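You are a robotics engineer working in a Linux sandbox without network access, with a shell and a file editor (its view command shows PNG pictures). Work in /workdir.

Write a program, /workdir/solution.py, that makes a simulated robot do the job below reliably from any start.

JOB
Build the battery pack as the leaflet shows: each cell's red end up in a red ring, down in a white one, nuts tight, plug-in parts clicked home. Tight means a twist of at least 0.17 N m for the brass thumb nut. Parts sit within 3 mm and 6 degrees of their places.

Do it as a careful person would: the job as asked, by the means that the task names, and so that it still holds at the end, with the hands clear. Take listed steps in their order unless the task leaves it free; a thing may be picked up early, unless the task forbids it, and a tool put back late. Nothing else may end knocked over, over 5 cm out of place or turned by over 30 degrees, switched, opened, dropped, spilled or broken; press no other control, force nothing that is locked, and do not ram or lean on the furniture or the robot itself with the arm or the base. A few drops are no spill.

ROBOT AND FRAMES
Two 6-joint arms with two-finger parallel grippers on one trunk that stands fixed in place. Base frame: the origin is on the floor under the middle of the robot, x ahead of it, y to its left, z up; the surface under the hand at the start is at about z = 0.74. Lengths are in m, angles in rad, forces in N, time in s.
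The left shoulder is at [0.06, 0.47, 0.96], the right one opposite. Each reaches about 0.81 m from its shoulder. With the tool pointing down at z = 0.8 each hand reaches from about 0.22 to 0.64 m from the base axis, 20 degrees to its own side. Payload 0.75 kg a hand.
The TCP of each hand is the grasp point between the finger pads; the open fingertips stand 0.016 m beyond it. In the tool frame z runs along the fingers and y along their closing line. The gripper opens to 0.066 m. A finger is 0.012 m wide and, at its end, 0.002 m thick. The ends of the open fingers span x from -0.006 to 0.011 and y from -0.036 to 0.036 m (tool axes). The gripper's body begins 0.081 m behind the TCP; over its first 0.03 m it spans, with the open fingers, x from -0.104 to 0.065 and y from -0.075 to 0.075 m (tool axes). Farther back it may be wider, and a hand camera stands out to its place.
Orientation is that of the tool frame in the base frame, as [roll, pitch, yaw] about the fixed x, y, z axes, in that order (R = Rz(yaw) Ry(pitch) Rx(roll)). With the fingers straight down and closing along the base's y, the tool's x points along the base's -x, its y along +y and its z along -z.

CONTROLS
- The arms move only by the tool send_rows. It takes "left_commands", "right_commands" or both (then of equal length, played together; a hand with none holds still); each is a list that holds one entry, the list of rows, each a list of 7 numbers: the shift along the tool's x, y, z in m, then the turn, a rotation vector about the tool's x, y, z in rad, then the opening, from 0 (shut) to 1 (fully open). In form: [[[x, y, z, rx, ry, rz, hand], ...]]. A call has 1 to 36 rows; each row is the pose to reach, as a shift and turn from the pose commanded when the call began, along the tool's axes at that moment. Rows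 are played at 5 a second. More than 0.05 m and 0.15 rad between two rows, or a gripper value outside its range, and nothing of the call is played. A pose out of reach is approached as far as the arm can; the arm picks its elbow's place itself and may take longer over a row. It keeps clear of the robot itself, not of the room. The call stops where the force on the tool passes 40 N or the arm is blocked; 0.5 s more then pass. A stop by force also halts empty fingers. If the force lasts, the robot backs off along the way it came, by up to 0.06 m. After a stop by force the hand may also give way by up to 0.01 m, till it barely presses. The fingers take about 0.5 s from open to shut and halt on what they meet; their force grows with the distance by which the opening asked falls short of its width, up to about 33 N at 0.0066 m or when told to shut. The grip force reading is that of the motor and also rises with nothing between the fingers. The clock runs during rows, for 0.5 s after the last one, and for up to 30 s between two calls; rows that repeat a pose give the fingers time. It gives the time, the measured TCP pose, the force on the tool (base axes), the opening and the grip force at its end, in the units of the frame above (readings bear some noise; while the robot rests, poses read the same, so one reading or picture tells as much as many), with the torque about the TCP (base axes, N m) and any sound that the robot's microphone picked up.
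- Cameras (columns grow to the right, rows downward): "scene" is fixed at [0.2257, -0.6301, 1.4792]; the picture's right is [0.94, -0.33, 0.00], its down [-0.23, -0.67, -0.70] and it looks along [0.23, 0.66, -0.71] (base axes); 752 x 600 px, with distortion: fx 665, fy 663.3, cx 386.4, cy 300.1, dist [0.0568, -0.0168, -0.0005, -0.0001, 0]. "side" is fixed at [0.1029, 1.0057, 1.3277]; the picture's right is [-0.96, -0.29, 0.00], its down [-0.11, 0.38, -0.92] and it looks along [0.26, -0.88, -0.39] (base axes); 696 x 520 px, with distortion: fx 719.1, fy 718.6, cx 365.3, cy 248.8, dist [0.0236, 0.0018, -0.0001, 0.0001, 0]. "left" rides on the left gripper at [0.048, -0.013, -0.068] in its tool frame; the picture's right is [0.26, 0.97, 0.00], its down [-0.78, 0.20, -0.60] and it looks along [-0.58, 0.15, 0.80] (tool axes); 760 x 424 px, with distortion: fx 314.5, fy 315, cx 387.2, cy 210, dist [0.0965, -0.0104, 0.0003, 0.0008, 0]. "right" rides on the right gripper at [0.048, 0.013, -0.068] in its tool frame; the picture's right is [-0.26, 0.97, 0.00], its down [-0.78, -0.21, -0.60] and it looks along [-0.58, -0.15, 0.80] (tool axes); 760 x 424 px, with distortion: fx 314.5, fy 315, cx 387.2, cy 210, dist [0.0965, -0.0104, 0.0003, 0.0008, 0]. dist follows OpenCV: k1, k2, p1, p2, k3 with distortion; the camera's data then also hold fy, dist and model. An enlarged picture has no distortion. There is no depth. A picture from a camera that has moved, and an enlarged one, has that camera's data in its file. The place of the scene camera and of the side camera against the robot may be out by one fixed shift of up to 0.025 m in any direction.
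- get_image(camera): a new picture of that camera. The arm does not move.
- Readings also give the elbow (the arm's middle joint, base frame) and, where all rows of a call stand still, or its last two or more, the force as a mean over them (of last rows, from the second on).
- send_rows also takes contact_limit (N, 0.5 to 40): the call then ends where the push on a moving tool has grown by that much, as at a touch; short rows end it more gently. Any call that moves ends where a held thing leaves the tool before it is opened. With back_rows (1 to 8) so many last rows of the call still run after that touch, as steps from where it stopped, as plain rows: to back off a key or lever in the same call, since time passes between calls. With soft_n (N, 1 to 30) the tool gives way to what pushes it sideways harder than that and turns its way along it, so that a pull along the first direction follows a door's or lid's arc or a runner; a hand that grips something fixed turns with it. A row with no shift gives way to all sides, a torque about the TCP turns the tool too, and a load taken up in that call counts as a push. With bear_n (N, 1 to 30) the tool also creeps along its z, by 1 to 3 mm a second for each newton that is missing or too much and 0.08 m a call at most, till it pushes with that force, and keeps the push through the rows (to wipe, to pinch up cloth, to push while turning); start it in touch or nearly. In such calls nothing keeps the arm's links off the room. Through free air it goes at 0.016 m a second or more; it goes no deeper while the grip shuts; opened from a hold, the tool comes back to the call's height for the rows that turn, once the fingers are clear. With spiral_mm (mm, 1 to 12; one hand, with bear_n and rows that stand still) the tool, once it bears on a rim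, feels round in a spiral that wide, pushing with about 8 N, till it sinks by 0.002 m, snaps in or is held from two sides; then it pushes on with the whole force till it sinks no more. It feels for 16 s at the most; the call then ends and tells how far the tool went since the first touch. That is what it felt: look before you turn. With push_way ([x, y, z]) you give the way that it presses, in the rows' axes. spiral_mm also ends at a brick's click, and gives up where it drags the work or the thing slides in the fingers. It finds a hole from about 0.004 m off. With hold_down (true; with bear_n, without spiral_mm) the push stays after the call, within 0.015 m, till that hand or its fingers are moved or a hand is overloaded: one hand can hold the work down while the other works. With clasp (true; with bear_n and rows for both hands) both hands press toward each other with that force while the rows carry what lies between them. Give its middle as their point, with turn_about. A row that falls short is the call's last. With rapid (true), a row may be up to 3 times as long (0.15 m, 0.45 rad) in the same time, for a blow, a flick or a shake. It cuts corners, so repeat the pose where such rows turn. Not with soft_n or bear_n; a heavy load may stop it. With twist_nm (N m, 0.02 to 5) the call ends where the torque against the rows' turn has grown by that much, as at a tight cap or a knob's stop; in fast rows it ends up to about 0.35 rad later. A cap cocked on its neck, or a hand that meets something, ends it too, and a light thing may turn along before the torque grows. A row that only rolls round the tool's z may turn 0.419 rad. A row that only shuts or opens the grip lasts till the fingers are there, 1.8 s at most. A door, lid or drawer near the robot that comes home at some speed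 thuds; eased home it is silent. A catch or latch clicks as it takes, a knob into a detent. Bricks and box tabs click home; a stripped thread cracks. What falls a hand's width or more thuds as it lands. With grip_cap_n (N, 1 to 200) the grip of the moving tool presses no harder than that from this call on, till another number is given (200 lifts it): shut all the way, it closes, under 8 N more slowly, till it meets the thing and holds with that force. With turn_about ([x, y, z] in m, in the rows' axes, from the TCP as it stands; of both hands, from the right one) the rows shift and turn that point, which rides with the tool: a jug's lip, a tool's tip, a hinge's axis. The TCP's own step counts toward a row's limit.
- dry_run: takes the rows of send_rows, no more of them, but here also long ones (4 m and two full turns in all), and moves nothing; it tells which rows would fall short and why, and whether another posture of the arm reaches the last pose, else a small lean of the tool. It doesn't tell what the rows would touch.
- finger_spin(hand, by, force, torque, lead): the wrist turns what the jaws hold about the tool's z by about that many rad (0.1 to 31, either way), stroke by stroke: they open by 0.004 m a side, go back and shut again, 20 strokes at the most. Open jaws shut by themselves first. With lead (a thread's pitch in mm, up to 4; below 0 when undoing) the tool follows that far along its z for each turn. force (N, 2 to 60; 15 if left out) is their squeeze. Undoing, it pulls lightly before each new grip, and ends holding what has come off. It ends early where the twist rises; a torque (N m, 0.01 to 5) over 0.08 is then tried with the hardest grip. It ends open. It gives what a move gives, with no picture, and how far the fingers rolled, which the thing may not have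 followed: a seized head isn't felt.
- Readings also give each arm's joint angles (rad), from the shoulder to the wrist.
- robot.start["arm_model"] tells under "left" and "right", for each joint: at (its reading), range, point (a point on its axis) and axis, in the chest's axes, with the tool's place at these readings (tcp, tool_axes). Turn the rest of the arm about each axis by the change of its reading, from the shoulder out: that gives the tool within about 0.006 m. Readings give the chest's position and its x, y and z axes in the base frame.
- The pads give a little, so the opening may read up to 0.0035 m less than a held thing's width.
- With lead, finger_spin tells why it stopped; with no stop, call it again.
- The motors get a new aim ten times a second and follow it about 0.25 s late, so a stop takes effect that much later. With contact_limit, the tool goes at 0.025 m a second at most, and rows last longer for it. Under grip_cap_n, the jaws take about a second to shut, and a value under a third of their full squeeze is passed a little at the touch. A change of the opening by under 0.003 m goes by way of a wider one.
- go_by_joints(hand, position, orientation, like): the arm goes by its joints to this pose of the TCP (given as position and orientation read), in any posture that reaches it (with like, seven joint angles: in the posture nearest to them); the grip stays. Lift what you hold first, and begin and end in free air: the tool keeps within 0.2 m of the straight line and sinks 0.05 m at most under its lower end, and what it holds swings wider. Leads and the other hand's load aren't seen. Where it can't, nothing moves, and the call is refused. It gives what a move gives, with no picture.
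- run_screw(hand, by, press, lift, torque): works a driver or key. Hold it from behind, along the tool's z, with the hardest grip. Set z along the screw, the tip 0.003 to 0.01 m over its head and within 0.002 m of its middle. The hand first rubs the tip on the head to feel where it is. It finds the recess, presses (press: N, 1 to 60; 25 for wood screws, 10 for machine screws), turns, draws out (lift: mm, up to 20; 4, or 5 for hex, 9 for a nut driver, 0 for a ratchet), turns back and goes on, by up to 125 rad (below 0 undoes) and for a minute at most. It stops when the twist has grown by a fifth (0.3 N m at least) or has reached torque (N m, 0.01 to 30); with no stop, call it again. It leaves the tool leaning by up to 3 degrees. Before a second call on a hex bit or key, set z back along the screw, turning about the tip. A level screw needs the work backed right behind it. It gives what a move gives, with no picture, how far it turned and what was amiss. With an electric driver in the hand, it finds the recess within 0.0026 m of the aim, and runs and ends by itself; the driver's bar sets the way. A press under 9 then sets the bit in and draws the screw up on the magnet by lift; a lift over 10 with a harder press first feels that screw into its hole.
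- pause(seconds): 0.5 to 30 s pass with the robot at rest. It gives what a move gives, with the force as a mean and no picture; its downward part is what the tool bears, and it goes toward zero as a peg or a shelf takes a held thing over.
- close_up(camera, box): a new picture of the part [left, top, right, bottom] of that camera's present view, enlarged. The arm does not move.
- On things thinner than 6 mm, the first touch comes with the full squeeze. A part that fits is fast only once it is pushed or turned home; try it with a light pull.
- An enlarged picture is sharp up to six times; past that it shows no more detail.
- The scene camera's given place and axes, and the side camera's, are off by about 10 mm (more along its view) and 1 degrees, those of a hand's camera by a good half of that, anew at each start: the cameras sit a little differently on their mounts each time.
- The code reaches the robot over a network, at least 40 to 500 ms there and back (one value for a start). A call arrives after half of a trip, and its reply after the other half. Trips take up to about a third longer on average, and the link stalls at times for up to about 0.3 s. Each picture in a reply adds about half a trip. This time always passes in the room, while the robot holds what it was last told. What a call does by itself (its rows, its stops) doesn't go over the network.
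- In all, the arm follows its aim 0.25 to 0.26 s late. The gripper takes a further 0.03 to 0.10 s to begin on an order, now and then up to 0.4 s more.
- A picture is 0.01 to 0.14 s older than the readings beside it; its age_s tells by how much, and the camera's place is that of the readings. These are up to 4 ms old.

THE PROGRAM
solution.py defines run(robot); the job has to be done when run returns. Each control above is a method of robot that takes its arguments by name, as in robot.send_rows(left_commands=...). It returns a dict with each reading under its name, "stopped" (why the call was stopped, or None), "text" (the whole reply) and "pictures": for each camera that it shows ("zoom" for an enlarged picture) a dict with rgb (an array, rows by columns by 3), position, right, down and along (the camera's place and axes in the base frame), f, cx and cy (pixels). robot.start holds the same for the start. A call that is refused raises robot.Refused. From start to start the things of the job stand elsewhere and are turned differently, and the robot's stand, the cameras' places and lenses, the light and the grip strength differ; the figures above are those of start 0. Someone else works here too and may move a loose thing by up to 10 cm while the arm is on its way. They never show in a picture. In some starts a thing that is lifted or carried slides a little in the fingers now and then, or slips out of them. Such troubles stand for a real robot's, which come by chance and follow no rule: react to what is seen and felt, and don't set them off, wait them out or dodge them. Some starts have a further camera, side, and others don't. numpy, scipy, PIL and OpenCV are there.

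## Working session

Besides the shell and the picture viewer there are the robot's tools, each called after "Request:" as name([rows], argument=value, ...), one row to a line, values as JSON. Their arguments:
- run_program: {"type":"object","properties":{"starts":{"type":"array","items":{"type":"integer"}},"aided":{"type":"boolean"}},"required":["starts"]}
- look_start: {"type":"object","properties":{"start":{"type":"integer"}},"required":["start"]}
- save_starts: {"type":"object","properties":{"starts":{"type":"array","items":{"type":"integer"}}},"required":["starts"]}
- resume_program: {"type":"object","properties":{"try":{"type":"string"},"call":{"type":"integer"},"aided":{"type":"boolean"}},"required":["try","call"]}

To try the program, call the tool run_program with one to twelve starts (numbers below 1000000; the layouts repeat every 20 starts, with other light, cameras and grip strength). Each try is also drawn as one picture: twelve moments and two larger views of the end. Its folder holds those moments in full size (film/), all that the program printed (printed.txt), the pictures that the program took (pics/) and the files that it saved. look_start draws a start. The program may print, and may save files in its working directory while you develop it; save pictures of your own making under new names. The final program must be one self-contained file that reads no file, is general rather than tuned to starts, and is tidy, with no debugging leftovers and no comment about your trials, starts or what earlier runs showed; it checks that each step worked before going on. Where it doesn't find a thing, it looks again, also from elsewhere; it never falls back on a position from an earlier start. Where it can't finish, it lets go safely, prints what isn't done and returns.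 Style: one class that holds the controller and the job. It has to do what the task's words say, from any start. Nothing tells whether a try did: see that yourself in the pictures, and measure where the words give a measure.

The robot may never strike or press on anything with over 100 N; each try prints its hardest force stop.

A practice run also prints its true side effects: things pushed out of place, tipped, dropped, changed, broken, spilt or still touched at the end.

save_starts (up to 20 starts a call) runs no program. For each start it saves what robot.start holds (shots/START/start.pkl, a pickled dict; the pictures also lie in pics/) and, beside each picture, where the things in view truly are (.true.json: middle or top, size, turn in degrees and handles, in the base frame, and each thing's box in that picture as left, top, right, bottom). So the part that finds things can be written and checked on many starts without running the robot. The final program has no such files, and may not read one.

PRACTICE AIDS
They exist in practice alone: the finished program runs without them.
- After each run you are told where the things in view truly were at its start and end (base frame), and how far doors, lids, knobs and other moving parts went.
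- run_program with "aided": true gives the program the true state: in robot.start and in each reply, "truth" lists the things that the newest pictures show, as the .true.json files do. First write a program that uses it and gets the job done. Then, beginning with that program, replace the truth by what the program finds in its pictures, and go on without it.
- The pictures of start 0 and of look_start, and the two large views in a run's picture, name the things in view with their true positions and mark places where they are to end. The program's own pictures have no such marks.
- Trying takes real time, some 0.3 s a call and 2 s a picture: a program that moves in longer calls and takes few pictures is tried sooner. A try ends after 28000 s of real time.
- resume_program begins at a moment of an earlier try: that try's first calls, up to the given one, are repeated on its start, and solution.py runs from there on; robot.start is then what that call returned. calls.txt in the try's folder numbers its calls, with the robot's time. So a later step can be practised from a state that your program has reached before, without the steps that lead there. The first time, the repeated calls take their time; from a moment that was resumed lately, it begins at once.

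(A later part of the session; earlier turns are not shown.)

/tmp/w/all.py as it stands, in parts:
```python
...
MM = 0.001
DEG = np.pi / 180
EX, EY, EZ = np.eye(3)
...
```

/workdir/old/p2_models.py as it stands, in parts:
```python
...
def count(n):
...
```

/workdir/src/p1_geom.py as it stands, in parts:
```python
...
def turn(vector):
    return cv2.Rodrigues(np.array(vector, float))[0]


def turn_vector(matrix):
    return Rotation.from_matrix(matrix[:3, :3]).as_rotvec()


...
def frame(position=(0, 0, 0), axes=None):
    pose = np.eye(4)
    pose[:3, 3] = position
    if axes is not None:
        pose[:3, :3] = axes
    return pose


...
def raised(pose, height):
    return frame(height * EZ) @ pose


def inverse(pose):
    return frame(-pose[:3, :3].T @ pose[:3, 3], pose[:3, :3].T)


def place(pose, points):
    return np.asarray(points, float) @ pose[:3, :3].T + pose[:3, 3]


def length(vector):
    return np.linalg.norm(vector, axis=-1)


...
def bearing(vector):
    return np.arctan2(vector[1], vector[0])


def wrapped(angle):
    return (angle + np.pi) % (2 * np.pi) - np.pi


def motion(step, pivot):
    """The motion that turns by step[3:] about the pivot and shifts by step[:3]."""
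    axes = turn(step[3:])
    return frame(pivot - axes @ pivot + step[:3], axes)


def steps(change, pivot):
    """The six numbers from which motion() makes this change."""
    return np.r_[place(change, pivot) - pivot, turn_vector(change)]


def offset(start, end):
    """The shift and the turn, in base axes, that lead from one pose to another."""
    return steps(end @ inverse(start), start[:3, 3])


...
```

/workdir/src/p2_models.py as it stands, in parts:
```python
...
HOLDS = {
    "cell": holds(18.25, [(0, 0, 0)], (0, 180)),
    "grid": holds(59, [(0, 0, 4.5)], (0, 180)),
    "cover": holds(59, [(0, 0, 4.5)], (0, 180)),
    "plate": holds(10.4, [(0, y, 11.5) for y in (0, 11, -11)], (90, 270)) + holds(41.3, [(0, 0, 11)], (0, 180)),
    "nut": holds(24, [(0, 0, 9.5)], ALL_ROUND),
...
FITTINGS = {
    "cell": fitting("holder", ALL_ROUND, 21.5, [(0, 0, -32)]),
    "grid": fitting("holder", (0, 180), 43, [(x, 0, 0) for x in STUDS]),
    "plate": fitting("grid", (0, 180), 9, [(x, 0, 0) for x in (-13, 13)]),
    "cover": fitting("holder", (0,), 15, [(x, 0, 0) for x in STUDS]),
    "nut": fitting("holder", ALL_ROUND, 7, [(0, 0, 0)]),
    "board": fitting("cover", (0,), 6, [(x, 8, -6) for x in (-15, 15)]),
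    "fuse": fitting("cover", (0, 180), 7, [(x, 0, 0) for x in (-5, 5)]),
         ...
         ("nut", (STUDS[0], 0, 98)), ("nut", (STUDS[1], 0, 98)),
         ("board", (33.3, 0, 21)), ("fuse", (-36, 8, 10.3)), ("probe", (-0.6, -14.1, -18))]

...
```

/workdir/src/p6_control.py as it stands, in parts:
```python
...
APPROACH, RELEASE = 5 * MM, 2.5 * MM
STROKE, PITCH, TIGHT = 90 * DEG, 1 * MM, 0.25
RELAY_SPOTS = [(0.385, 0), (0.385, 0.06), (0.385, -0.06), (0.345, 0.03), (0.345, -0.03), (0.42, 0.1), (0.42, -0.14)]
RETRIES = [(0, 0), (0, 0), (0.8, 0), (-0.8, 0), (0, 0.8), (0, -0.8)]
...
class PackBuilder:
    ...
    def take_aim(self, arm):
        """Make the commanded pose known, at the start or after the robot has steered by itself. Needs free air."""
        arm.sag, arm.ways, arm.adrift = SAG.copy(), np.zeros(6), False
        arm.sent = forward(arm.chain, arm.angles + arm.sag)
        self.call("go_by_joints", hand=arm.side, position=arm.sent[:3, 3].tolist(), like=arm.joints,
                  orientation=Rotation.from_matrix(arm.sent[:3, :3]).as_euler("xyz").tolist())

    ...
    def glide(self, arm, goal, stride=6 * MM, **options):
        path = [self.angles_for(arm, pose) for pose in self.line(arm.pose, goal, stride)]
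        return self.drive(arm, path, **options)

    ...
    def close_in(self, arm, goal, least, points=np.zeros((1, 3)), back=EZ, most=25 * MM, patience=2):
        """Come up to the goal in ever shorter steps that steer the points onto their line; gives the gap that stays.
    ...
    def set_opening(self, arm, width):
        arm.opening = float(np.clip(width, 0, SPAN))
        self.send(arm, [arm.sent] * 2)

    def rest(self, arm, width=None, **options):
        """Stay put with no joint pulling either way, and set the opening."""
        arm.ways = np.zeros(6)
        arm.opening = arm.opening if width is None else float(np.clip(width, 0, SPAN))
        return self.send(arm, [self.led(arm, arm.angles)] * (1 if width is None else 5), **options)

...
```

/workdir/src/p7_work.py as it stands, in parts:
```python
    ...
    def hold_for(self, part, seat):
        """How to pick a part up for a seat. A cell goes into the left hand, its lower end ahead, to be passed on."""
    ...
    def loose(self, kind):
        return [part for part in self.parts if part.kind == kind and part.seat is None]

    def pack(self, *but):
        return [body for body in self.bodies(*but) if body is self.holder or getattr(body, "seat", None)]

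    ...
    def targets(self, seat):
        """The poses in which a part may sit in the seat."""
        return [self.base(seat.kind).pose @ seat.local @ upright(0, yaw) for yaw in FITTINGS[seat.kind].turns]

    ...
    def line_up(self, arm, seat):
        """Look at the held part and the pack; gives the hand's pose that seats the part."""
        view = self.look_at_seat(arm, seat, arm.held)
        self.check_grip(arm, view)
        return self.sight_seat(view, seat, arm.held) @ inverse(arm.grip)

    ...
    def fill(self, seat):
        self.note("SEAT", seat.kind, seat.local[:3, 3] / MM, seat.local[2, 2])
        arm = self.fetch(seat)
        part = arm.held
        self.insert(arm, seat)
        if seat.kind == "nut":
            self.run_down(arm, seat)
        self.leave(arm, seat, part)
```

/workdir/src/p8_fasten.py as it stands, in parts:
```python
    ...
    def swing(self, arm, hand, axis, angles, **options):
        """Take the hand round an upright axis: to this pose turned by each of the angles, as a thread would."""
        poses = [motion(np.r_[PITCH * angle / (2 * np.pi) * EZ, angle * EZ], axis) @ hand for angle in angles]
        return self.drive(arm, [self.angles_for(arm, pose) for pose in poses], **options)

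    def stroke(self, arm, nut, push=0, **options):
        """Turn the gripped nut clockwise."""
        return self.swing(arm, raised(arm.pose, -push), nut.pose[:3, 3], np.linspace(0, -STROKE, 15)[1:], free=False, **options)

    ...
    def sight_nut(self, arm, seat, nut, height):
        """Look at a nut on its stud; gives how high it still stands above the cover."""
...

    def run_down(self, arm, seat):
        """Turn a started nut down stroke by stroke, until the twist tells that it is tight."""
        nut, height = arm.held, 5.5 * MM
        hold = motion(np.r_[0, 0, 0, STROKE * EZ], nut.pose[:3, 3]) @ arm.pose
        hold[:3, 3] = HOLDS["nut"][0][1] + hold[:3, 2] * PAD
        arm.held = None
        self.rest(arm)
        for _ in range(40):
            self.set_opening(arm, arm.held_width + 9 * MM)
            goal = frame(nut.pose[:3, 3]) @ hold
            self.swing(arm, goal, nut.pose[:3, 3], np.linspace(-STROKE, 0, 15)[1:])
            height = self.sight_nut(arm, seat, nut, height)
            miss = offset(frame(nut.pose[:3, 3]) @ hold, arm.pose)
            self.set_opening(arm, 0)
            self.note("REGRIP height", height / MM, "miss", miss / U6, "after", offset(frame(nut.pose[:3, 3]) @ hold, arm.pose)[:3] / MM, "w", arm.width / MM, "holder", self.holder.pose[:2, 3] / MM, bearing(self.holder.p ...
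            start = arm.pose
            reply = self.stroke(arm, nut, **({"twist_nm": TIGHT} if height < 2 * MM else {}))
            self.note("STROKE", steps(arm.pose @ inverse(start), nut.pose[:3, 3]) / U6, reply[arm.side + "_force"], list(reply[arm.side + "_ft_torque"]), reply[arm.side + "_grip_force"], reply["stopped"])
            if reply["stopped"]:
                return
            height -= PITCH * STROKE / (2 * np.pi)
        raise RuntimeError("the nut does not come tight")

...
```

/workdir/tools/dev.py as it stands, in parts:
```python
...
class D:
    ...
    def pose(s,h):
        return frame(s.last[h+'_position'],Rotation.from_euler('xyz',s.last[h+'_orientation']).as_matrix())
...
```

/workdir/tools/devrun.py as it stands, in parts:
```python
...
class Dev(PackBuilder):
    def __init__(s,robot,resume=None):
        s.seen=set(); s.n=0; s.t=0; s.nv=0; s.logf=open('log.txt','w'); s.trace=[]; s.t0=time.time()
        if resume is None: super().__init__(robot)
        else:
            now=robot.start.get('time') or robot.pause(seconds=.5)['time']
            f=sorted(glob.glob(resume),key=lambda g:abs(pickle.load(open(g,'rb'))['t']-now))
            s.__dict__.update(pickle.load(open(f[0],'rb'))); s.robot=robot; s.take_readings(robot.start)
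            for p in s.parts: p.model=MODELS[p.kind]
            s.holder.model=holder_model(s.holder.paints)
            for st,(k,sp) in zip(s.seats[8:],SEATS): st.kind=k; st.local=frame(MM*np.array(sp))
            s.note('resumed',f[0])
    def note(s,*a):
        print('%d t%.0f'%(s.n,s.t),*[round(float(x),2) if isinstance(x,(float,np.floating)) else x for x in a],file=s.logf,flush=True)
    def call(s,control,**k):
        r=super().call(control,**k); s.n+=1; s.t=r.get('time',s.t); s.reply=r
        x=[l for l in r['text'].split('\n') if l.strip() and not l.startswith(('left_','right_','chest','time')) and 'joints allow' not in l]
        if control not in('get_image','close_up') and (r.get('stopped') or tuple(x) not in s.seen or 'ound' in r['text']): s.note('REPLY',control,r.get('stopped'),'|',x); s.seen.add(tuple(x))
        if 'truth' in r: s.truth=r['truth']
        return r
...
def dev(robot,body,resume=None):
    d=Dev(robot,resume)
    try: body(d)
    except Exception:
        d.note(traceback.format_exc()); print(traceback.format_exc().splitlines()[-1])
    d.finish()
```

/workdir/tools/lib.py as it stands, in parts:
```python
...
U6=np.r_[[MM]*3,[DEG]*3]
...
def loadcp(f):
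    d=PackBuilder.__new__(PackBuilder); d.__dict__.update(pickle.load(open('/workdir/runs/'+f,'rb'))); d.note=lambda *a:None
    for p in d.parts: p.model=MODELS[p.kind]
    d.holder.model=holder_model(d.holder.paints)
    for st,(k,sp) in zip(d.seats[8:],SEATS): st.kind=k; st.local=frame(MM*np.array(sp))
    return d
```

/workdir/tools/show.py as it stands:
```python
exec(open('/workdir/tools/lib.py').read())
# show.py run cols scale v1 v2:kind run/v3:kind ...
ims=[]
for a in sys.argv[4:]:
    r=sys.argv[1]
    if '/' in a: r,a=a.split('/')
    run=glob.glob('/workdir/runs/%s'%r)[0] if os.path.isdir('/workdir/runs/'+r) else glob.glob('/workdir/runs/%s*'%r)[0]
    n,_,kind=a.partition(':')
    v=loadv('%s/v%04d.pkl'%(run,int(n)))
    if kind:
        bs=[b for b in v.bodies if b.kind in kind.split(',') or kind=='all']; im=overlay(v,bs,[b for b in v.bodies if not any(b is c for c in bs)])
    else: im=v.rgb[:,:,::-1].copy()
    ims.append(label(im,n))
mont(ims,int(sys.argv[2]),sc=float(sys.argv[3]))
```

```bash
cd /workdir; python3 - <<'E'
exec(open('/workdir/tools/lib.py').read())
import copy
cp=pickle.load(open('runs/021_start4/cp_end.pkl','rb')); tr=pickle.load(open('runs/021_start4/trace.pkl','rb'))
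t=[x for x in tr if x['n']<=656][-1]; print(t['n'],t['end'],t['sag']*1e3)
arm=cp['left']; arm.sent=t['sent']; arm.sag=t['sag']+t['path'][-1]-t['end']; arm.opening=0.0
cp['n']=656; cp['t']=1186
pickle.dump(cp,open('v/cpx_656.pkl','wb'))
print([ (p.kind,p.pose[:3,3]) for p in cp['parts'] if p.kind=='nut'], arm.held)
E
grep -E "^65[3-8] " runs/021_start4/calls.txt
cat > solution.py <<'E'
exec(open('/workdir/tools/devrun.py').read())
def body(d):
    seat=d.seats[12]; arm=d.left; nut=max(d.loose('nut'),key=lambda p:p.pose[2,3])
    d.sight_nut(arm,seat,nut,0)
    hold=arm.pose.copy(); hold[:3,3]=HOLDS['nut'][0][1]+hold[:3,2]*PAD
    def rel():
        d.call('close_up',camera='left',box=[250,80,550,300])
        n=[x for x in d.truth if 'nut' in x['name'] and x['centre'][2]>.8]; c=[x for x in d.truth if 'cover' in x['name']]
        return (n[0]['yaw'] if n else None, c[0]['yaw'] if c else None)
    def st(w,pic=True):
        r=d.reply; d.note('EXP',w,'yaw',bearing(arm.pose[:3,2])/DEG,r['left_force'],list(r['left_ft_torque']),'gf',r['left_grip_force'],'w',arm.width/MM,r['stopped'],rel() if pic else '')
    def turn_(a,b,n=2,shift=np.zeros(3),**k):
        d.swing(arm,frame(shift)@d.start,nut.pose[:3,3],np.linspace(-a,-b,n+1)[1:]*DEG,free=False,**k)
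    def regrip(shift=np.zeros(3),shut=True):
        d.set_opening(arm,32*MM)
        now=wrapped(bearing(arm.pose[:3,2])-bearing(hold[:3,2]))
        if arm.adrift:
            d.glide(arm,raised(arm.pose,30*MM)); d.take_aim(arm); d.glide(arm,motion(np.r_[0,0,0,now*EZ],nut.pose[:3,3])@frame(nut.pose[:3,3]+shift)@hold)
        for k in range(3):
            goal=frame(nut.pose[:3,3]+shift)@hold
            d.swing(arm,goal,nut.pose[:3,3],np.linspace(now,0,3+int(abs(now)/.1))[1:])
            d.sight_nut(arm,seat,nut,0); miss=offset(goal,arm.pose)[:3]
            if length(miss)<1.6*MM: break
            now=-30*DEG; d.swing(arm,goal,nut.pose[:3,3],np.linspace(0,now,6)[1:],free=False)
        if shut: d.set_opening(arm,0)
        d.start=arm.pose; d.note('EXP regrip',shift/MM,miss/MM)
    d.start=arm.pose; st('begin')
    for a in range(0,90,10): turn_(a,a+10); st('s1')
    regrip()
    for a in range(0,90,6): turn_(a,a+6); st('s2')
    regrip(shut=False)
    for a in range(0,90,15): turn_(a,a+15,3); st('open',False)
    for name,shift,push in (('plain',(0,0,0),(0,0,0)),('deep',(0,0,-2.5),(0,0,0)),('high',(0,0,2),(0,0,0)),('ahead',(2.5,0,0),(0,0,0)),('behind',(-2.5,0,0),(0,0,0))):
        regrip(MM*np.array(shift))
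        for a in range(0,45,15): turn_(a,a+15,3,MM*np.array(push)); st(name)
    regrip(); turn_(0,60,3,rapid=True); st('rapid')
    for tw in (.12,.15,.17,.2):
        regrip(); turn_(0,60,10,twist_nm=tw); st('twist %.2f'%tw)
    d.set_opening(arm,32*MM); d.glide(arm,raised(arm.pose,40*MM))
def run(robot): dev(robot,body,'/workdir/v/cpx_656.pkl')
E
```

```text
654 [-0.91 -0.49  0.71  0.47  1.1  -1.05] [  1.72 -17.72 -15.49  -4.31   5.45   3.15]
[('nut', array([0.5 , 0.02, 0.84])), ('nut', array([0.61, 0.07, 0.75]))] None
653 1180.8 s send_rows
654 1184.4 s send_rows
655 1184.5 s close_up
656 1186.2 s send_rows
657 1189.8 s send_rows
658 1191.4 s send_rows
```

Request:
resume_program(try="021_start4", call=656, aided=true)

```text
start 4: the program ran to its end; ended at 1186 s after 1 calls; force stops 0; side effects: pack nut is still touched; picture: runs/023_start4/film.png
truly, at the start (base frame, m): teal lithium cell middle [0.375, 0.245, 0.757], turned 90.0 degrees; teal lithium cell middle [0.375, 0.195, 0.757], turned 90.0 degrees; teal lithium cell middle [0.375, 0.145, 0.757], turned 90.0 degrees; teal lithium cell middle [0.375, 0.095, 0.757], turned 90.0 degrees; teal lithium cell middle [0.475, 0.245, 0.757], turned 90.0 degrees; teal lithium cell middle [0.475, 0.195, 0.757], turned 90.0 degrees; teal lithium cell middle [0.475, 0.145, 0.757], turned 90.0 degrees; teal lithium cell middle [0.475, 0.095, 0.757], turned 90.0 degrees; cell spacer grid middle [0.365, -0.272, 0.769], turned -90.0 degrees; copper contact plate middle [0.585, 0.225, 0.756], turned -90.0 degrees; copper contact plate middle [0.585, 0.14, 0.756], turned -90.0 degrees; battery pack cover middle [0.46, -0.272, 0.767], turned -90.0 degrees; brass thumb nut middle [0.555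, 0.078, 0.754], turned 90.0 degrees; brass thumb nut middle [0.61, 0.078, 0.754], turned 90.0 degrees; green temperature probe middle [0.57, -0.262, 0.772], turned -90.0 degrees; blue blade fuse middle [0.57, -0.21, 0.761], turned -90.0 degrees
truly, at the end (base frame, m): teal lithium cell middle [0.489, -0.063, 0.791], turned 136.0 degrees; teal lithium cell middle [0.488, -0.029, 0.791], turned 151.0 degrees; teal lithium cell middle [0.486, -0.003, 0.791], turned -41.0 degrees; teal lithium cell middle [0.52, -0.001, 0.791], turned 154.0 degrees; teal lithium cell middle [0.491, -0.089, 0.791], turned -179.0 degrees; cell spacer grid middle [0.505, -0.045, 0.821], turned 93.0 degrees; copper contact plate middle [0.507, -0.075, 0.831], turned 93.0 degrees; copper contact plate middle [0.504, -0.015, 0.831], turned -86.0 degrees; battery pack cover middle [0.506, -0.045, 0.847], turned -87.0 degrees; brass thumb nut middle [0.501, 0.027, 0.853], turned -135.0 degrees; brass thumb nut middle [0.61, 0.078, 0.754], turned 90.0 degrees; green temperature probe middle [0.57, -0.262, 0.772], turned -90.0 degrees; red protection module middle [0.57, -0.33, 0.76], turned -90.0 degrees; battery pack base middle [0.505, -0.045, 0.801], turned -87.0 degrees; battery pack project board middle [0.48, -0.049, 0.757], turned -90.0 degrees; battery pack leaflet middle [0.808, -0.042, 0.873], turned -89.0 degrees
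KeyError: 'left_force'
```

```bash
cd /workdir; sed -i "s/s.t=r.get('time',s.t); s.reply=r/s.t=r.get('time',s.t); s.reply=r if 'left_force' in r else getattr(s,'reply',None)/" tools/devrun.py; sed -i "s/s.robot=robot; s.take_readings(robot.start)/s.robot=robot; s.reply=robot.start; s.take_readings(robot.start)/" tools/devrun.py; grep -n "s.reply" tools/devrun.py
```

```text
27:            s.__dict__.update(pickle.load(open(f[0],'rb'))); s.robot=robot; s.reply=robot.start; s.take_readings(robot.start)
35:        r=super().call(control,**k); s.n+=1; s.t=r.get('time',s.t); s.reply=r if 'left_force' in r else getattr(s,'reply',None)
```

Request:
resume_program(try="021_start4", call=656, aided=true)

```text
start 4: the program ran to its end; ended at 1381 s after 175 calls; force stops 0; side effects: none; picture: runs/024_start4/film.png
truly, at the start (base frame, m): teal lithium cell middle [0.375, 0.245, 0.757], turned 90.0 degrees; teal lithium cell middle [0.375, 0.195, 0.757], turned 90.0 degrees; teal lithium cell middle [0.375, 0.145, 0.757], turned 90.0 degrees; teal lithium cell middle [0.375, 0.095, 0.757], turned 90.0 degrees; teal lithium cell middle [0.475, 0.245, 0.757], turned 90.0 degrees; teal lithium cell middle [0.475, 0.195, 0.757], turned 90.0 degrees; teal lithium cell middle [0.475, 0.145, 0.757], turned 90.0 degrees; teal lithium cell middle [0.475, 0.095, 0.757], turned 90.0 degrees; cell spacer grid middle [0.365, -0.272, 0.769], turned -90.0 degrees; copper contact plate middle [0.585, 0.225, 0.756], turned -90.0 degrees; copper contact plate middle [0.585, 0.14, 0.756], turned -90.0 degrees; battery pack cover middle [0.46, -0.272, 0.767], turned -90.0 degrees; brass thumb nut middle [0.555, 0.078, 0.754], turned 90.0 degrees; brass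 thumb nut middle [0.61, 0.078, 0.754], turned 90.0 degrees; green temperature probe middle [0.57, -0.262, 0.772], turned -90.0 degrees; blue blade fuse middle [0.57, -0.21, 0.761], turned -90.0 degrees
truly, at the end (base frame, m): teal lithium cell middle [0.487, -0.061, 0.791], turned 140.0 degrees; teal lithium cell middle [0.483, -0.027, 0.791], turned 154.0 degrees; teal lithium cell middle [0.48, -0.001, 0.791], turned -38.0 degrees; teal lithium cell middle [0.514, 0.003, 0.791], turned 157.0 degrees; teal lithium cell middle [0.49, -0.087, 0.791], turned -176.0 degrees; cell spacer grid middle [0.502, -0.042, 0.821], turned 96.0 degrees; copper contact plate middle [0.505, -0.072, 0.831], turned 97.0 degrees; copper contact plate middle [0.498, -0.012, 0.831], turned -84.0 degrees; battery pack cover middle [0.502, -0.042, 0.847], turned -84.0 degrees; brass thumb nut middle [0.494, 0.029, 0.853], turned 138.0 degrees; brass thumb nut middle [0.61, 0.078, 0.754], turned 90.0 degrees; green temperature probe middle [0.57, -0.262, 0.772], turned -90.0 degrees; red protection module middle [0.57, -0.33, 0.76], turned -90.0 degrees; battery pack base middle [0.502, -0.042, 0.801], turned -84.0 degrees; battery pack project board middle [0.48, -0.049, 0.757], turned -90.0 degrees; battery pack leaflet middle [0.808, -0.042, 0.873], turned -89.0 degrees
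```

```bash
cd /workdir; grep -E "EXP|REPLY|Error" runs/024_start4/log.txt | cut -c1-200
```

```text
658 t1186 EXP begin yaw 0.88 [-9.7, 12.3, -0.3] [-0.29, -0.17, -0.15] gf 22.7 w 22.6 None (-135.0, -87.0)
660 t1188 EXP s1 yaw -8.05 [8.1, -11.8, 1.5] [0.09, 0.02, 0.12] gf 23.0 w 22.6 None (-145.0, -87.0)
662 t1189 EXP s1 yaw -18.12 [9.0, -10.3, -0.6] [0.08, 0.0, 0.11] gf 23.3 w 22.6 None (-155.0, -87.0)
664 t1191 EXP s1 yaw -28.76 [8.9, -10.4, -0.2] [0.3, 0.15, 0.06] gf 23.4 w 22.6 None (-165.0, -87.0)
666 t1192 EXP s1 yaw -38.89 [8.7, -10.3, 1.3] [0.31, 0.06, 0.03] gf 23.0 w 22.6 None (-176.0, -87.0)
668 t1193 EXP s1 yaw -49.27 [1.4, -1.8, -3.5] [-0.18, -0.3, -0.02] gf 23.2 w 22.6 None (174.0, -87.0)
670 t1195 EXP s1 yaw -59.31 [-12.6, 10.5, 1.6] [0.0, -0.24, 0.06] gf 23.2 w 22.6 None (164.0, -86.0)
672 t1196 EXP s1 yaw -69.7 [-13.4, 11.9, 1.5] [-0.04, -0.32, 0.07] gf 23.5 w 22.6 None (154.0, -86.0)
674 t1197 EXP s1 yaw -80.48 [-14.0, 10.7, 0.2] [-0.05, -0.31, 0.1] gf 22.9 w 22.6 None (144.0, -86.0)
676 t1198 EXP s1 yaw -89.28 [-11.5, 9.2, 0.0] [0.02, -0.09, 0.13] gf 22.8 w 22.6 None (135.0, -86.0)
683 t1211 EXP regrip [0. 0. 0.] [ 0.5  0.4 -0.8]
685 t1212 EXP s2 yaw -5.03 [11.5, -14.3, -0.1] [0.23, 0.05, 0.37] gf 22.9 w 22.6 None (135.0, -86.0)
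687 t1213 EXP s2 yaw -10.65 [11.2, -14.6, 0.2] [0.18, 0.07, 0.27] gf 23.4 w 22.6 None (135.0, -86.0)
689 t1215 EXP s2 yaw -17.12 [10.6, -13.2, -0.7] [0.19, 0.02, 0.23] gf 22.8 w 22.6 None (135.0, -86.0)
691 t1216 EXP s2 yaw -22.88 [10.6, -12.5, -0.9] [0.25, 0.08, 0.22] gf 22.9 w 22.9 None (135.0, -86.0)
693 t1218 EXP s2 yaw -29.17 [7.8, -10.3, 1.1] [0.24, 0.1, 0.21] gf 23.5 w 22.6 None (135.0, -86.0)
695 t1219 EXP s2 yaw -35.14 [10.3, -13.4, -0.1] [0.21, 0.04, 0.17] gf 22.7 w 22.6 None (135.0, -86.0)
697 t1220 EXP s2 yaw -41.33 [10.8, -11.7, -0.3] [0.26, 0.06, 0.14] gf 22.8 w 22.6 None (135.0, -86.0)
699 t1221 EXP s2 yaw -48.01 [6.4, -6.9, -1.6] [0.06, -0.2, 0.21] gf 23.1 w 22.6 None (135.0, -86.0)
701 t1223 EXP s2 yaw -53.65 [4.7, -3.5, -3.7] [-0.15, -0.23, 0.22] gf 22.7 w 22.6 None (135.0, -86.0)
703 t1224 EXP s2 yaw -60.35 [-11.3, 9.9, -0.3] [0.0, -0.24, 0.16] gf 23.3 w 22.6 None (135.0, -86.0)
705 t1225 EXP s2 yaw -65.69 [-9.6, 8.4, 1.7] [-0.06, -0.28, 0.21] gf 23.1 w 22.9 None (135.0, -86.0)
707 t1227 EXP s2 yaw -72.41 [-12.4, 9.8, 0.4] [-0.03, -0.31, 0.33] gf 23.1 w 22.9 None (135.0, -86.0)
709 t1228 EXP s2 yaw -78.17 [-11.5, 9.3, -0.6] [-0.06, -0.29, 0.22] gf 23.8 w 22.6 None (135.0, -86.0)
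711 t1229 EXP s2 yaw -84.63 [-12.9, 10.0, 0.1] [-0.02, -0.17, 0.17] gf 23.1 w 22.6 None (135.0, -86.0)
713 t1230 EXP s2 yaw -90.13 [-13.7, 9.4, -0.3] [-0.05, -0.24, 0.29] gf 22.9 w 22.6 None (135.0, -86.0)
719 t1241 EXP regrip [0. 0. 0.] [ 0.6 -0.1  0.8]
720 t1243 EXP open yaw -13.9 [10.3, -13.9, -1.8] [0.16, 0.03, 0.08] gf 0.3 w 31.6 None 
721 t1244 EXP open yaw -29.07 [11.2, -13.2, -1.3] [0.18, 0.08, 0.07] gf 0.1 w 31.6 None 
722 t1245 EXP open yaw -44.07 [12.3, -11.6, -2.3] [0.16, 0.11, -0.03] gf 0.1 w 31.6 None 
723 t1247 EXP open yaw -59.71 [-10.8, 8.8, 1.0] [-0.07, -0.21, 0.02] gf 0.2 w 31.6 None 
724 t1248 EXP open yaw -75.2 [-11.9, 8.8, -0.1] [-0.03, -0.25, 0.01] gf 0.0 w 31.6 None 
725 t1250 EXP open yaw -89.83 [-12.5, 9.5, 0.6] [-0.03, -0.22, 0.08] gf 0.1 w 31.6 None 
729 t1256 EXP regrip [0. 0. 0.] [0.2 0.3 0.5]
731 t1258 EXP plain yaw -13.3 [9.8, -13.2, 0.2] [0.15, 0.01, 0.17] gf 22.6 w 22.6 None (135.0, -86.0)
733 t1259 EXP plain yaw -27.66 [10.6, -12.4, 0.1] [0.2, 0.05, 0.24] gf 23.1 w 22.6 None (135.0, -86.0)
735 t1261 EXP plain yaw -42.9 [10.9, -11.7, -0.5] [0.2, 0.1, 0.21] gf 22.7 w 22.6 None (135.0, -86.0)
739 t1267 EXP regrip [ 0.   0.  -2.5] [-0.3 -0.3  0.4]
741 t1269 EXP deep yaw -13.28 [12.0, -15.2, -1.0] [0.18, 0.03, 0.27] gf 23.7 w 22.6 None (135.0, -86.0)
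743 t1270 EXP deep yaw -28.29 [12.1, -14.0, -2.1] [0.16, 0.05, 0.26] gf 22.9 w 22.6 None (135.0, -86.0)
745 t1272 EXP deep yaw -43.54 [11.0, -12.4, -1.6] [0.27, 0.08, 0.14] gf 23.3 w 22.6 None (135.0, -85.0)
749 t1278 EXP regrip [0. 0. 2.] [ 0.3 -0.1  0.5]
751 t1280 EXP high yaw -14.19 [11.9, -14.8, -1.6] [-0.06, 0.13, 0.15] gf 22.9 w 22.6 None (135.0, -86.0)
753 t1281 EXP high yaw -28.65 [9.8, -11.5, 0.7] [0.25, 0.05, 0.2] gf 22.4 w 22.6 None (135.0, -86.0)
755 t1283 EXP high yaw -43.43 [8.9, -9.1, -2.1] [0.1, -0.05, 0.15] gf 22.7 w 22.6 None (135.0, -86.0)
759 t1289 EXP regrip [2.5 0.  0. ] [-0.4  1.3  0.1]
761 t1290 EXP ahead yaw -12.98 [10.6, -12.9, 1.0] [0.19, 0.05, 0.19] gf 22.5 w 22.9 None (135.0, -86.0)
763 t1292 EXP ahead yaw -28.55 [10.4, -11.8, -0.3] [0.17, 0.07, 0.21] gf 23.0 w 22.6 None (135.0, -86.0)
765 t1294 EXP ahead yaw -43.88 [10.5, -11.4, -0.5] [0.28, 0.05, 0.14] gf 23.2 w 22.6 None (135.0, -86.0)
772 t1304 EXP regrip [-2.5  0.   0. ] [-0.7 -1.  -0. ]
774 t1306 EXP behind yaw -13.43 [10.9, -12.0, -1.4] [-0.03, 0.04, 0.19] gf 23.3 w 22.6 None (135.0, -86.0)
776 t1307 EXP behind yaw -28.91 [5.8, -7.1, -1.9] [-0.08, -0.12, 0.14] gf 23.1 w 22.6 None (135.0, -86.0)
778 t1309 EXP behind yaw -43.85 [11.0, -12.2, -1.4] [0.19, 0.11, 0.19] gf 23.0 w 22.6 None (135.0, -86.0)
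788 t1324 EXP regrip [0. 0. 0.] [ 0.9  0.4 -0.2]
790 t1326 EXP rapid yaw -59.94 [-5.2, 3.7, 0.4] [0.03, -0.18, 0.1] gf 22.9 w 22.6 None (135.0, -86.0)
794 t1333 EXP regrip [0. 0. 0.] [-0.5  0.6  0.4]
795 t1334 REPLY send_rows stopped in row 3 (left hand): the torque grew by the amount asked; the commanded pose is now the measured one | ['stopped in row 3 (left hand): the torque grew by the amount 
796 t1334 EXP twist 0.12 yaw -2.4 [-9.5, 12.4, -2.5] [-0.28, -0.01, -0.15] gf 22.8 w 22.6 stopped in row 3 (left hand): the torque grew by the amount asked; the commanded pose is now the measured one 
803 t1343 EXP regrip [0. 0. 0.] [0.2 1.  0.6]
804 t1344 REPLY send_rows stopped in row 3 (left hand): the torque grew by the amount asked; the commanded pose is now the measured one | ['stopped in row 3 (left hand): the torque grew by the amount 
805 t1344 EXP twist 0.15 yaw -3.62 [-8.6, 11.0, -2.8] [-0.26, -0.02, -0.12] gf 23.2 w 22.6 stopped in row 3 (left hand): the torque grew by the amount asked; the commanded pose is now the measured one
818 t1363 EXP regrip [0. 0. 0.] [-0.3  0.5  1. ]
819 t1364 REPLY send_rows stopped in row 3 (left hand): the torque grew by the amount asked; the commanded pose is now the measured one | ['stopped in row 3 (left hand): the torque grew by the amount 
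820 t1364 EXP twist 0.17 yaw -3.97 [-8.6, 10.9, -2.3] [-0.21, -0.01, -0.09] gf 23.1 w 22.6 stopped in row 3 (left hand): the torque grew by the amount asked; the commanded pose is now the measured one
827 t1373 EXP regrip [0. 0. 0.] [0.4 0.  0.6]
828 t1377 REPLY send_rows stopped in row 10 (left hand): the torque grew by the amount asked; the commanded pose is now the measured one | ['stopped in row 10 (left hand): the torque grew by the amoun
829 t1377 EXP twist 0.20 yaw -45.93 [3.7, -4.6, 0.3] [0.05, 0.3, -0.13] gf 22.7 w 22.6 stopped in row 10 (left hand): the torque grew by the amount asked; the commanded pose is now the measured one (1
```

View /workdir/runs/024_start4/film.png

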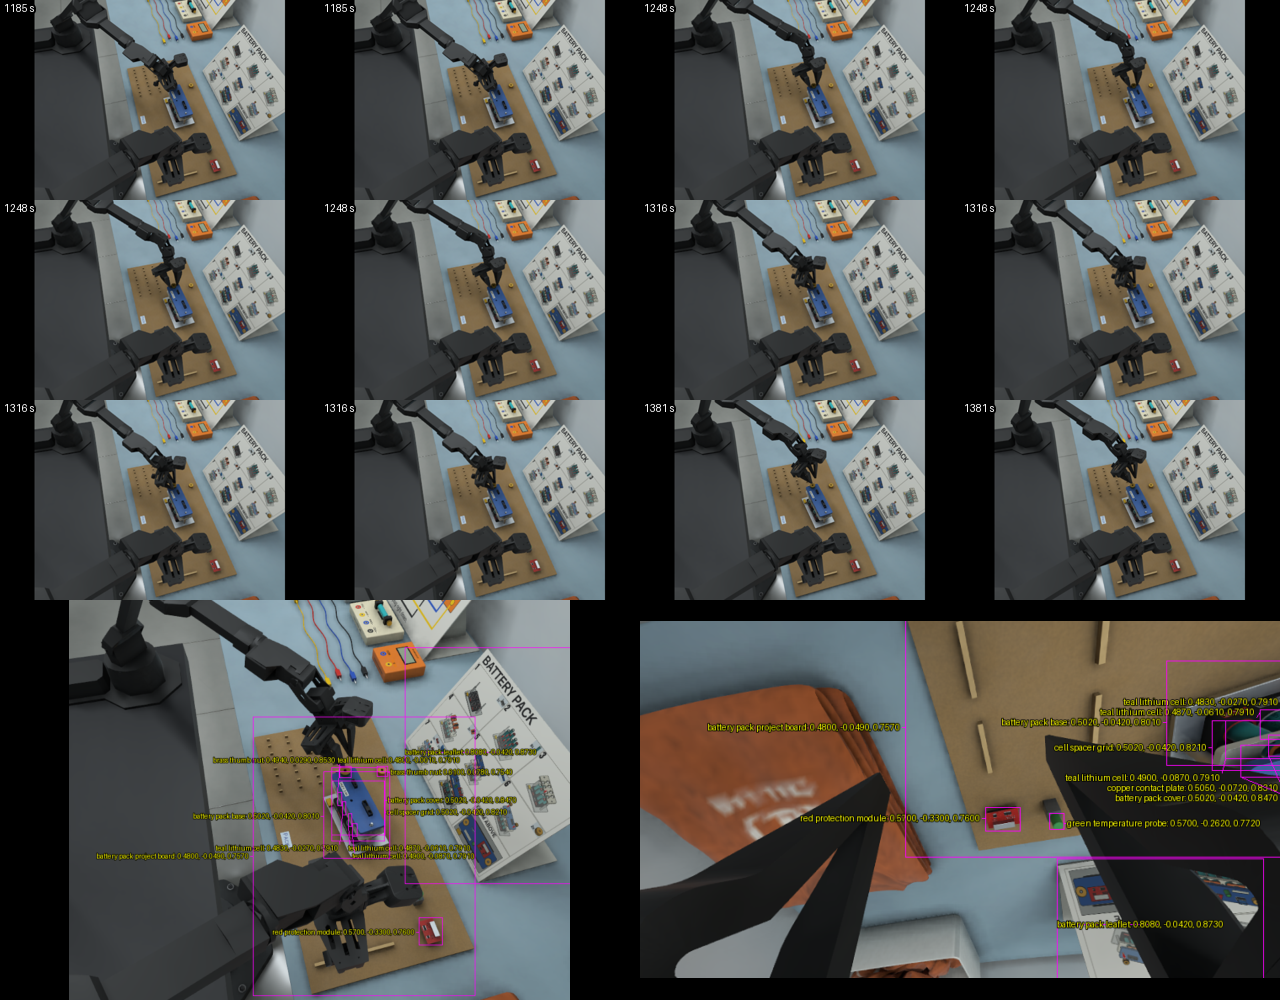

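```bash
cd /workdir; ls runs/018_start4/v05[2-4]*; python3 tools/show.py 018 3 0.6 $(ls runs/018_start4/v05[2-4]* | sed 's/.*v0//; s/.pkl//' | tail -9); grep -n "leaf" -r tools/*.py | head -3; ls runs/002_start13/ runs/003_start12 | head -40
```

```text
runs/018_start4/v0522.pkl
runs/018_start4/v0524.pkl
runs/018_start4/v0525.pkl
runs/018_start4/v0526.pkl
runs/018_start4/v0527.pkl
runs/018_start4/v0528.pkl
runs/018_start4/v0529.pkl
runs/018_start4/v0530.pkl
runs/018_start4/v0531.pkl
runs/018_start4/v0532.pkl
runs/018_start4/v0533.pkl
runs/018_start4/v0535.pkl
runs/018_start4/v0536.pkl
runs/018_start4/v0537.pkl
runs/018_start4/v0538.pkl
runs/018_start4/v0539.pkl
runs/018_start4/v0541.pkl
runs/002_start13/:
calls.txt
film
film.png
pics
printed.txt
solution.py

runs/003_start12:
calls.txt
film
film.png
pics
printed.txt
solution.py
```

View /workdir/v/m.png

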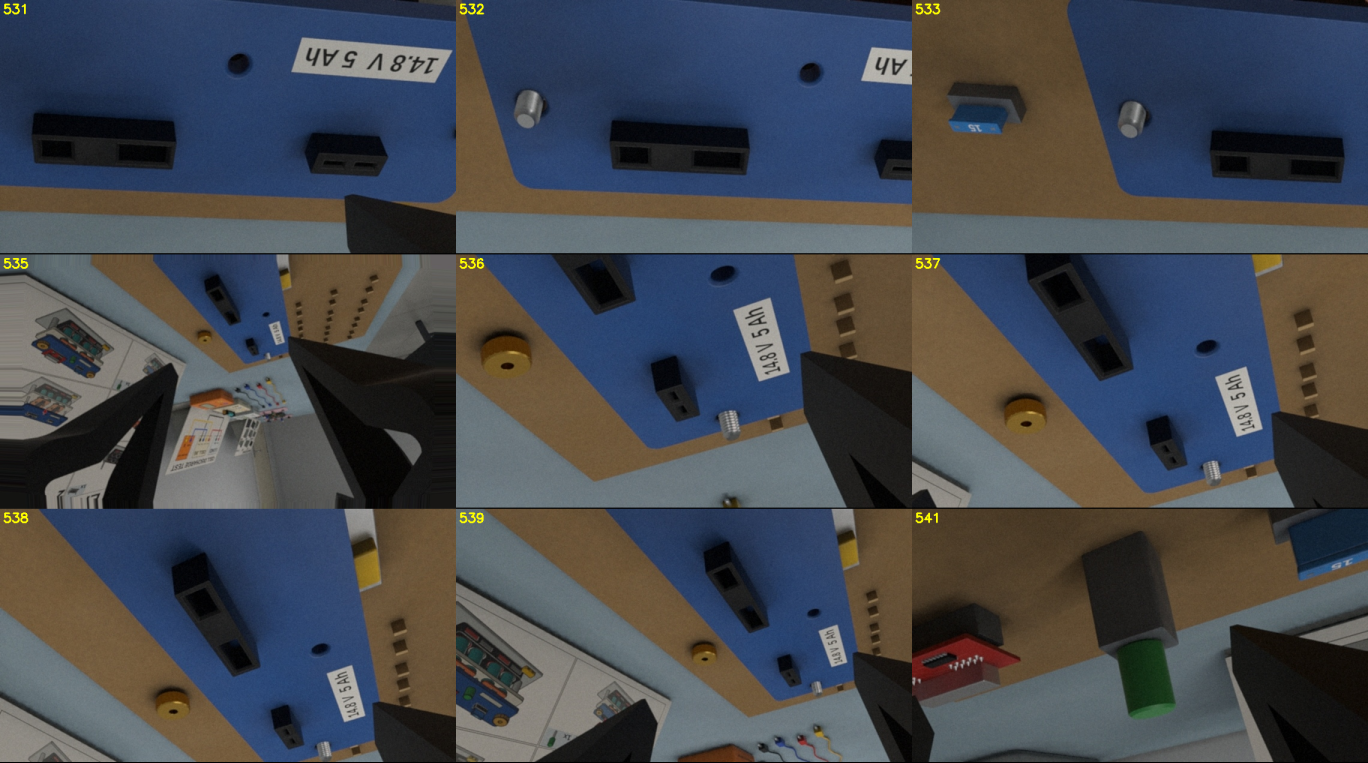

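```bash
cd /workdir; ls runs/002_start13/pics runs/003_start12/pics | grep png | tr '\n' ' '; python3 - <<'E'
import cv2,glob,numpy as np
fs=sorted(glob.glob('/workdir/runs/002_start13/pics/*zoom*.png'))[:16]
ims=[cv2.putText(cv2.resize(cv2.imread(f),(340,260)),f.split('/')[-1][:3],(5,20),0,.7,(0,255,255),2) for f in fs]
while len(ims)%4: ims.append(ims[0]*0)
cv2.imwrite('/workdir/v/m.png',np.vstack([np.hstack(ims[i:i+4]) for i in range(0,len(ims),4)]))
E
```

```text
000_left.png 000_right.png 000_scene.png 000_side.png 001_zoom.png 002_zoom.png 003_zoom.png 004_zoom.png 005_zoom.png 006_zoom.png 007_zoom.png 008_zoom.png 000_left.png 000_right.png 000_scene.png 000_side.png 002_right.png 004_right.png 007_right.png 009_right.png 010_zoom.png 013_right.png 014_zoom.png 018_left.png 021_left.png 024_left.png 027_left.png 029_left.png 
```

View /workdir/v/m.png

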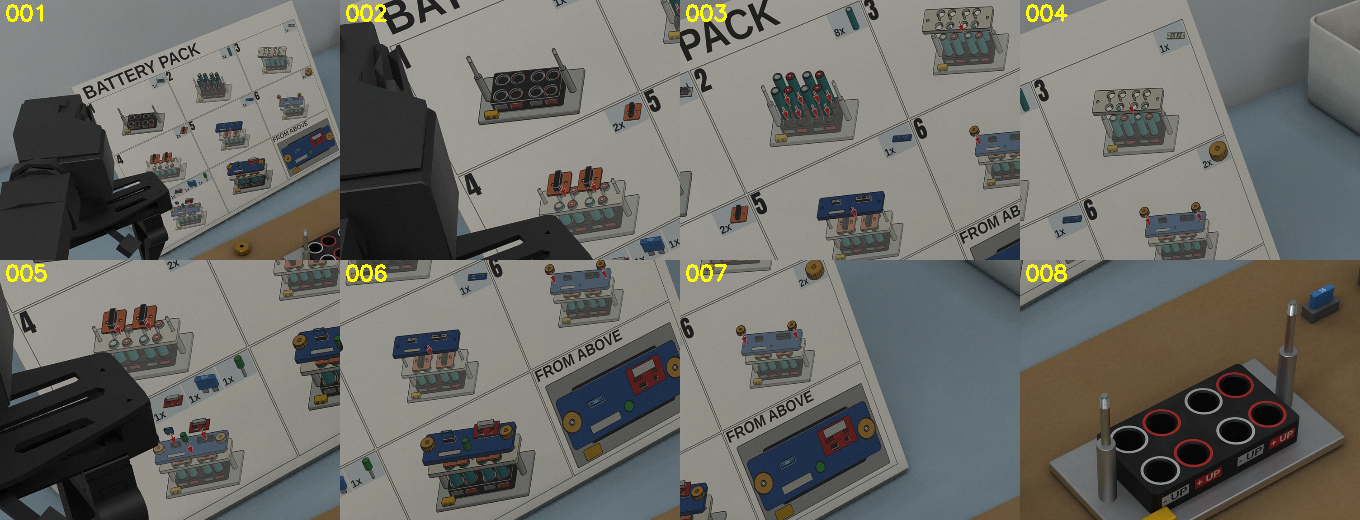

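```bash
cd /workdir; python3 - <<'E'
import cv2,glob,numpy as np
a=cv2.imread('runs/002_start13/pics/007_zoom.png'); h,w=a.shape[:2]; print(h,w)
a=a[int(h*.5):,int(w*.1):int(w*.7)]
b=cv2.imread('runs/002_start13/pics/005_zoom.png'); b=b[int(h*.4):int(h*.9),int(w*.4):int(w*.8)]
a=cv2.resize(a,None,fx=2,fy=2,interpolation=cv2.INTER_CUBIC); b=cv2.resize(b,(int(b.shape[1]*a.shape[0]/b.shape[0]),a.shape[0]),interpolation=cv2.INTER_CUBIC)
cv2.imwrite('v/m.png',cv2.convertScaleAbs(np.hstack([a,b]),alpha=1.5))
E
```

```text
599 752
```

View /workdir/v/m.png

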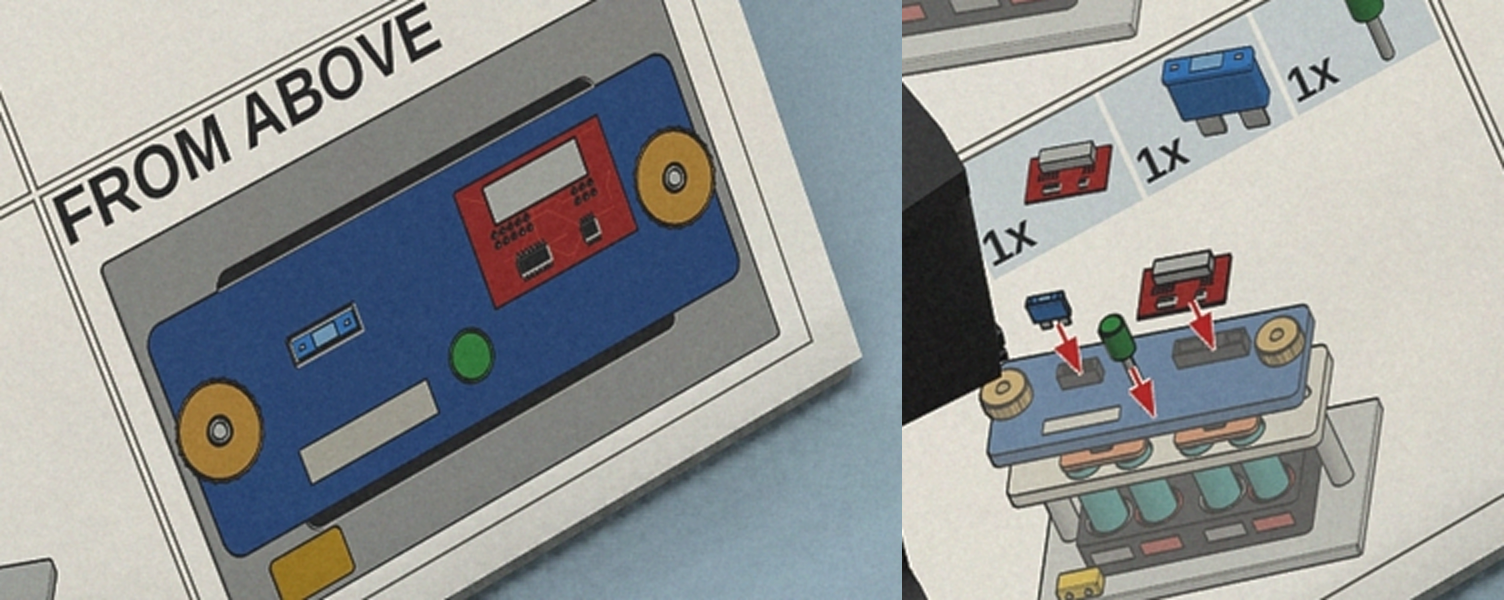

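```bash
cd /workdir; python3 - <<'E'
def sub(f,a,b):
    s=open(f).read(); assert s.count(a)==1,(f,a,s.count(a)); open(f,'w').write(s.replace(a,b))
sub('src/p2_models.py','("board", (33.3, 0, 21))','("board", (33.3, 8, 22))')
sub('src/p2_models.py','[(x, 8, -6) for x in (-15, 15)]','[(x, 0, -11) for x in (-15, 15)]')
sub('src/p6_control.py','STROKE, PITCH, TIGHT = 90 * DEG, 1 * MM, 0.25\n','''STROKE, PITCH = 90 * DEG, 1 * MM
# The twist (N m) that ends each of the strokes on a nut that is down; a weak grip slips before the first ones.
TWISTS = [0.26] * 3 + [0.22] * 2 + [0.2] * 3 + [0.18] * 6
''')
s=open('src/p8_fasten.py').read(); i=s.index('    def run_down(')
s=s[:i]+'''    def run_down(self, arm, seat, nut, hold):
        """Turn a started nut down stroke by stroke, until the twist tells that it is tight."""
        height, twists = 5.5 * MM, list(TWISTS)
        for _ in range(60):
            self.set_opening(arm, arm.held_width + 9 * MM)
            axis, goal = nut.pose[:3, 3], frame(nut.pose[:3, 3]) @ hold
            self.swing(arm, goal, axis, np.linspace(turn_vector(arm.pose @ inverse(goal))[2], 0, 15)[1:])
            height = self.sight_nut(arm, seat, nut, height)
            miss = offset(frame(nut.pose[:3, 3]) @ hold, arm.pose)
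            self.set_opening(arm, 0)
            self.note("REGRIP height", height / MM, "miss", miss / U6, "after", offset(frame(nut.pose[:3, 3]) @ hold, arm.pose)[:3] / MM, "w", arm.width / MM, "holder", self.holder.pose[:2, 3] / MM, bearing(self.holder.pose[:3, 0]) / DEG, "sag", arm.sag * 1e3)
            start = arm.pose
            down = height < 0.35 * MM
            reply = self.stroke(arm, nut, **({"twist_nm": twists.pop(0) if down else twists[0]} if height < 1 * MM else {}))
            self.note("STROKE", steps(arm.pose @ inverse(start), nut.pose[:3, 3]) / U6, reply[arm.side + "_force"], list(reply[arm.side + "_ft_torque"]), reply[arm.side + "_grip_force"], len(twists), reply["stopped"])
            if reply["stopped"]:
                return
            if not twists:
                break
            height = max(height - PITCH * STROKE / (2 * np.pi), 0)
        raise RuntimeError("the nut does not come tight")

    # ------------------------------------------------------------------------ plug-in parts

    def plug_in(self, arm, seat, aim, points):
        if self.close_in(arm, raised(aim, FITTINGS[seat.kind].entry - 3 * MM), 2.5 * MM, points, patience=3) > 1.5 * MM:
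            return False
        self.note("entered")
        self.close_in(arm, raised(aim, -3 * MM), 2.5 * MM, points, most=5 * MM, patience=6)
        goal = self.line_up(arm, seat)
        self.note("pressed", (place(arm.pose, points) - place(goal, points)).mean(0) / MM)
        return True
'''
open('src/p8_fasten.py','w').write(s)
sub('src/p7_work.py','''            self.run_down(arm, seat)
''','''            hold = frame(axes=turn(STROKE * EZ) @ arm.pose[:3, :3])
            hold[:3, 3] = HOLDS["nut"][0][1] + hold[:3, 2] * PAD
            arm.held = None
            self.rest(arm)
            self.run_down(arm, seat, part, hold)
''')
E
cat > tools/t2.py <<'E'
exec(open('/workdir/tools/lib.py').read())
for dx,dy,da in ((0,0,0),(0,5,4),(8,0,0),(0,8,0),(0,0,-6),(0,0,8),(8,8,0)):
    d=loadcp('018_start4/cp_seat11.pkl')
    for k,p in zip((12,13),d.loose('nut')): p.pose=d.targets(d.seats[k])[0]; p.seat=d.seats[k]
    ch=motion(np.r_[dx*MM,dy*MM,0,0,0,da*DEG],d.holder.pose[:3,3])
    for b in d.pack(): b.pose=ch@b.pose
    out=[]
    for s in d.seats[14:]:
        p=d.loose(s.kind)[0]; h=d.hold_for(p,s)
        out.append((s.kind,round(h.merit,2))+((h.arm.side,round(h.tilt/DEG),round(h.yaw/DEG),h.width/MM) if h.merit>-9 else ()))
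        p.pose=d.targets(s)[0]; p.seat=s
    print(dx,dy,da,str(out).replace('np.float64',''))
E
python3 tools/t2.py
```

```text
0 0 0 [('board', (0.41), 'right', 24, 180, 9.8), ('fuse', (0.01), 'right', 36, 0, 5.0), ('probe', (0.59), 'right', 21, 270, 12.8)]
0 5 4 [('board', (0.33), 'right', 30, 180, 9.8), ('fuse', (-0.05), 'right', 39, 0, 5.0), ('probe', (0.54), 'right', 30, 180, 12.8)]
8 0 0 [('board', (0.37), 'right', 27, 180, 9.8), ('fuse', (-0.02), 'right', 36, 0, 5.0), ('probe', (0.55), 'right', 21, 270, 12.8)]
0 8 0 [('board', (0.37), 'right', 27, 180, 9.8), ('fuse', (0.01), 'right', 36, 0, 5.0), ('probe', (0.59), 'right', 21, 270, 12.8)]
0 0 -6 [('board', (0.45), 'right', 21, 180, 9.8), ('fuse', (0.06), 'right', 33, 0, 5.0), ('probe', (0.68), 'right', 18, 195, 12.8)]
0 0 8 [('board', (0.36), 'right', 15, 90, 30.0), ('fuse', (-0.05), 'right', 39, 0, 5.0), ('probe', (0.63), 'right', 24, 180, 12.8)]
8 8 0 [('board', (0.33), 'right', 30, 180, 9.8), ('fuse', (-0.05), 'right', 39, 0, 5.0), ('probe', (0.38), 'right', 21, 270, 12.8)]
```

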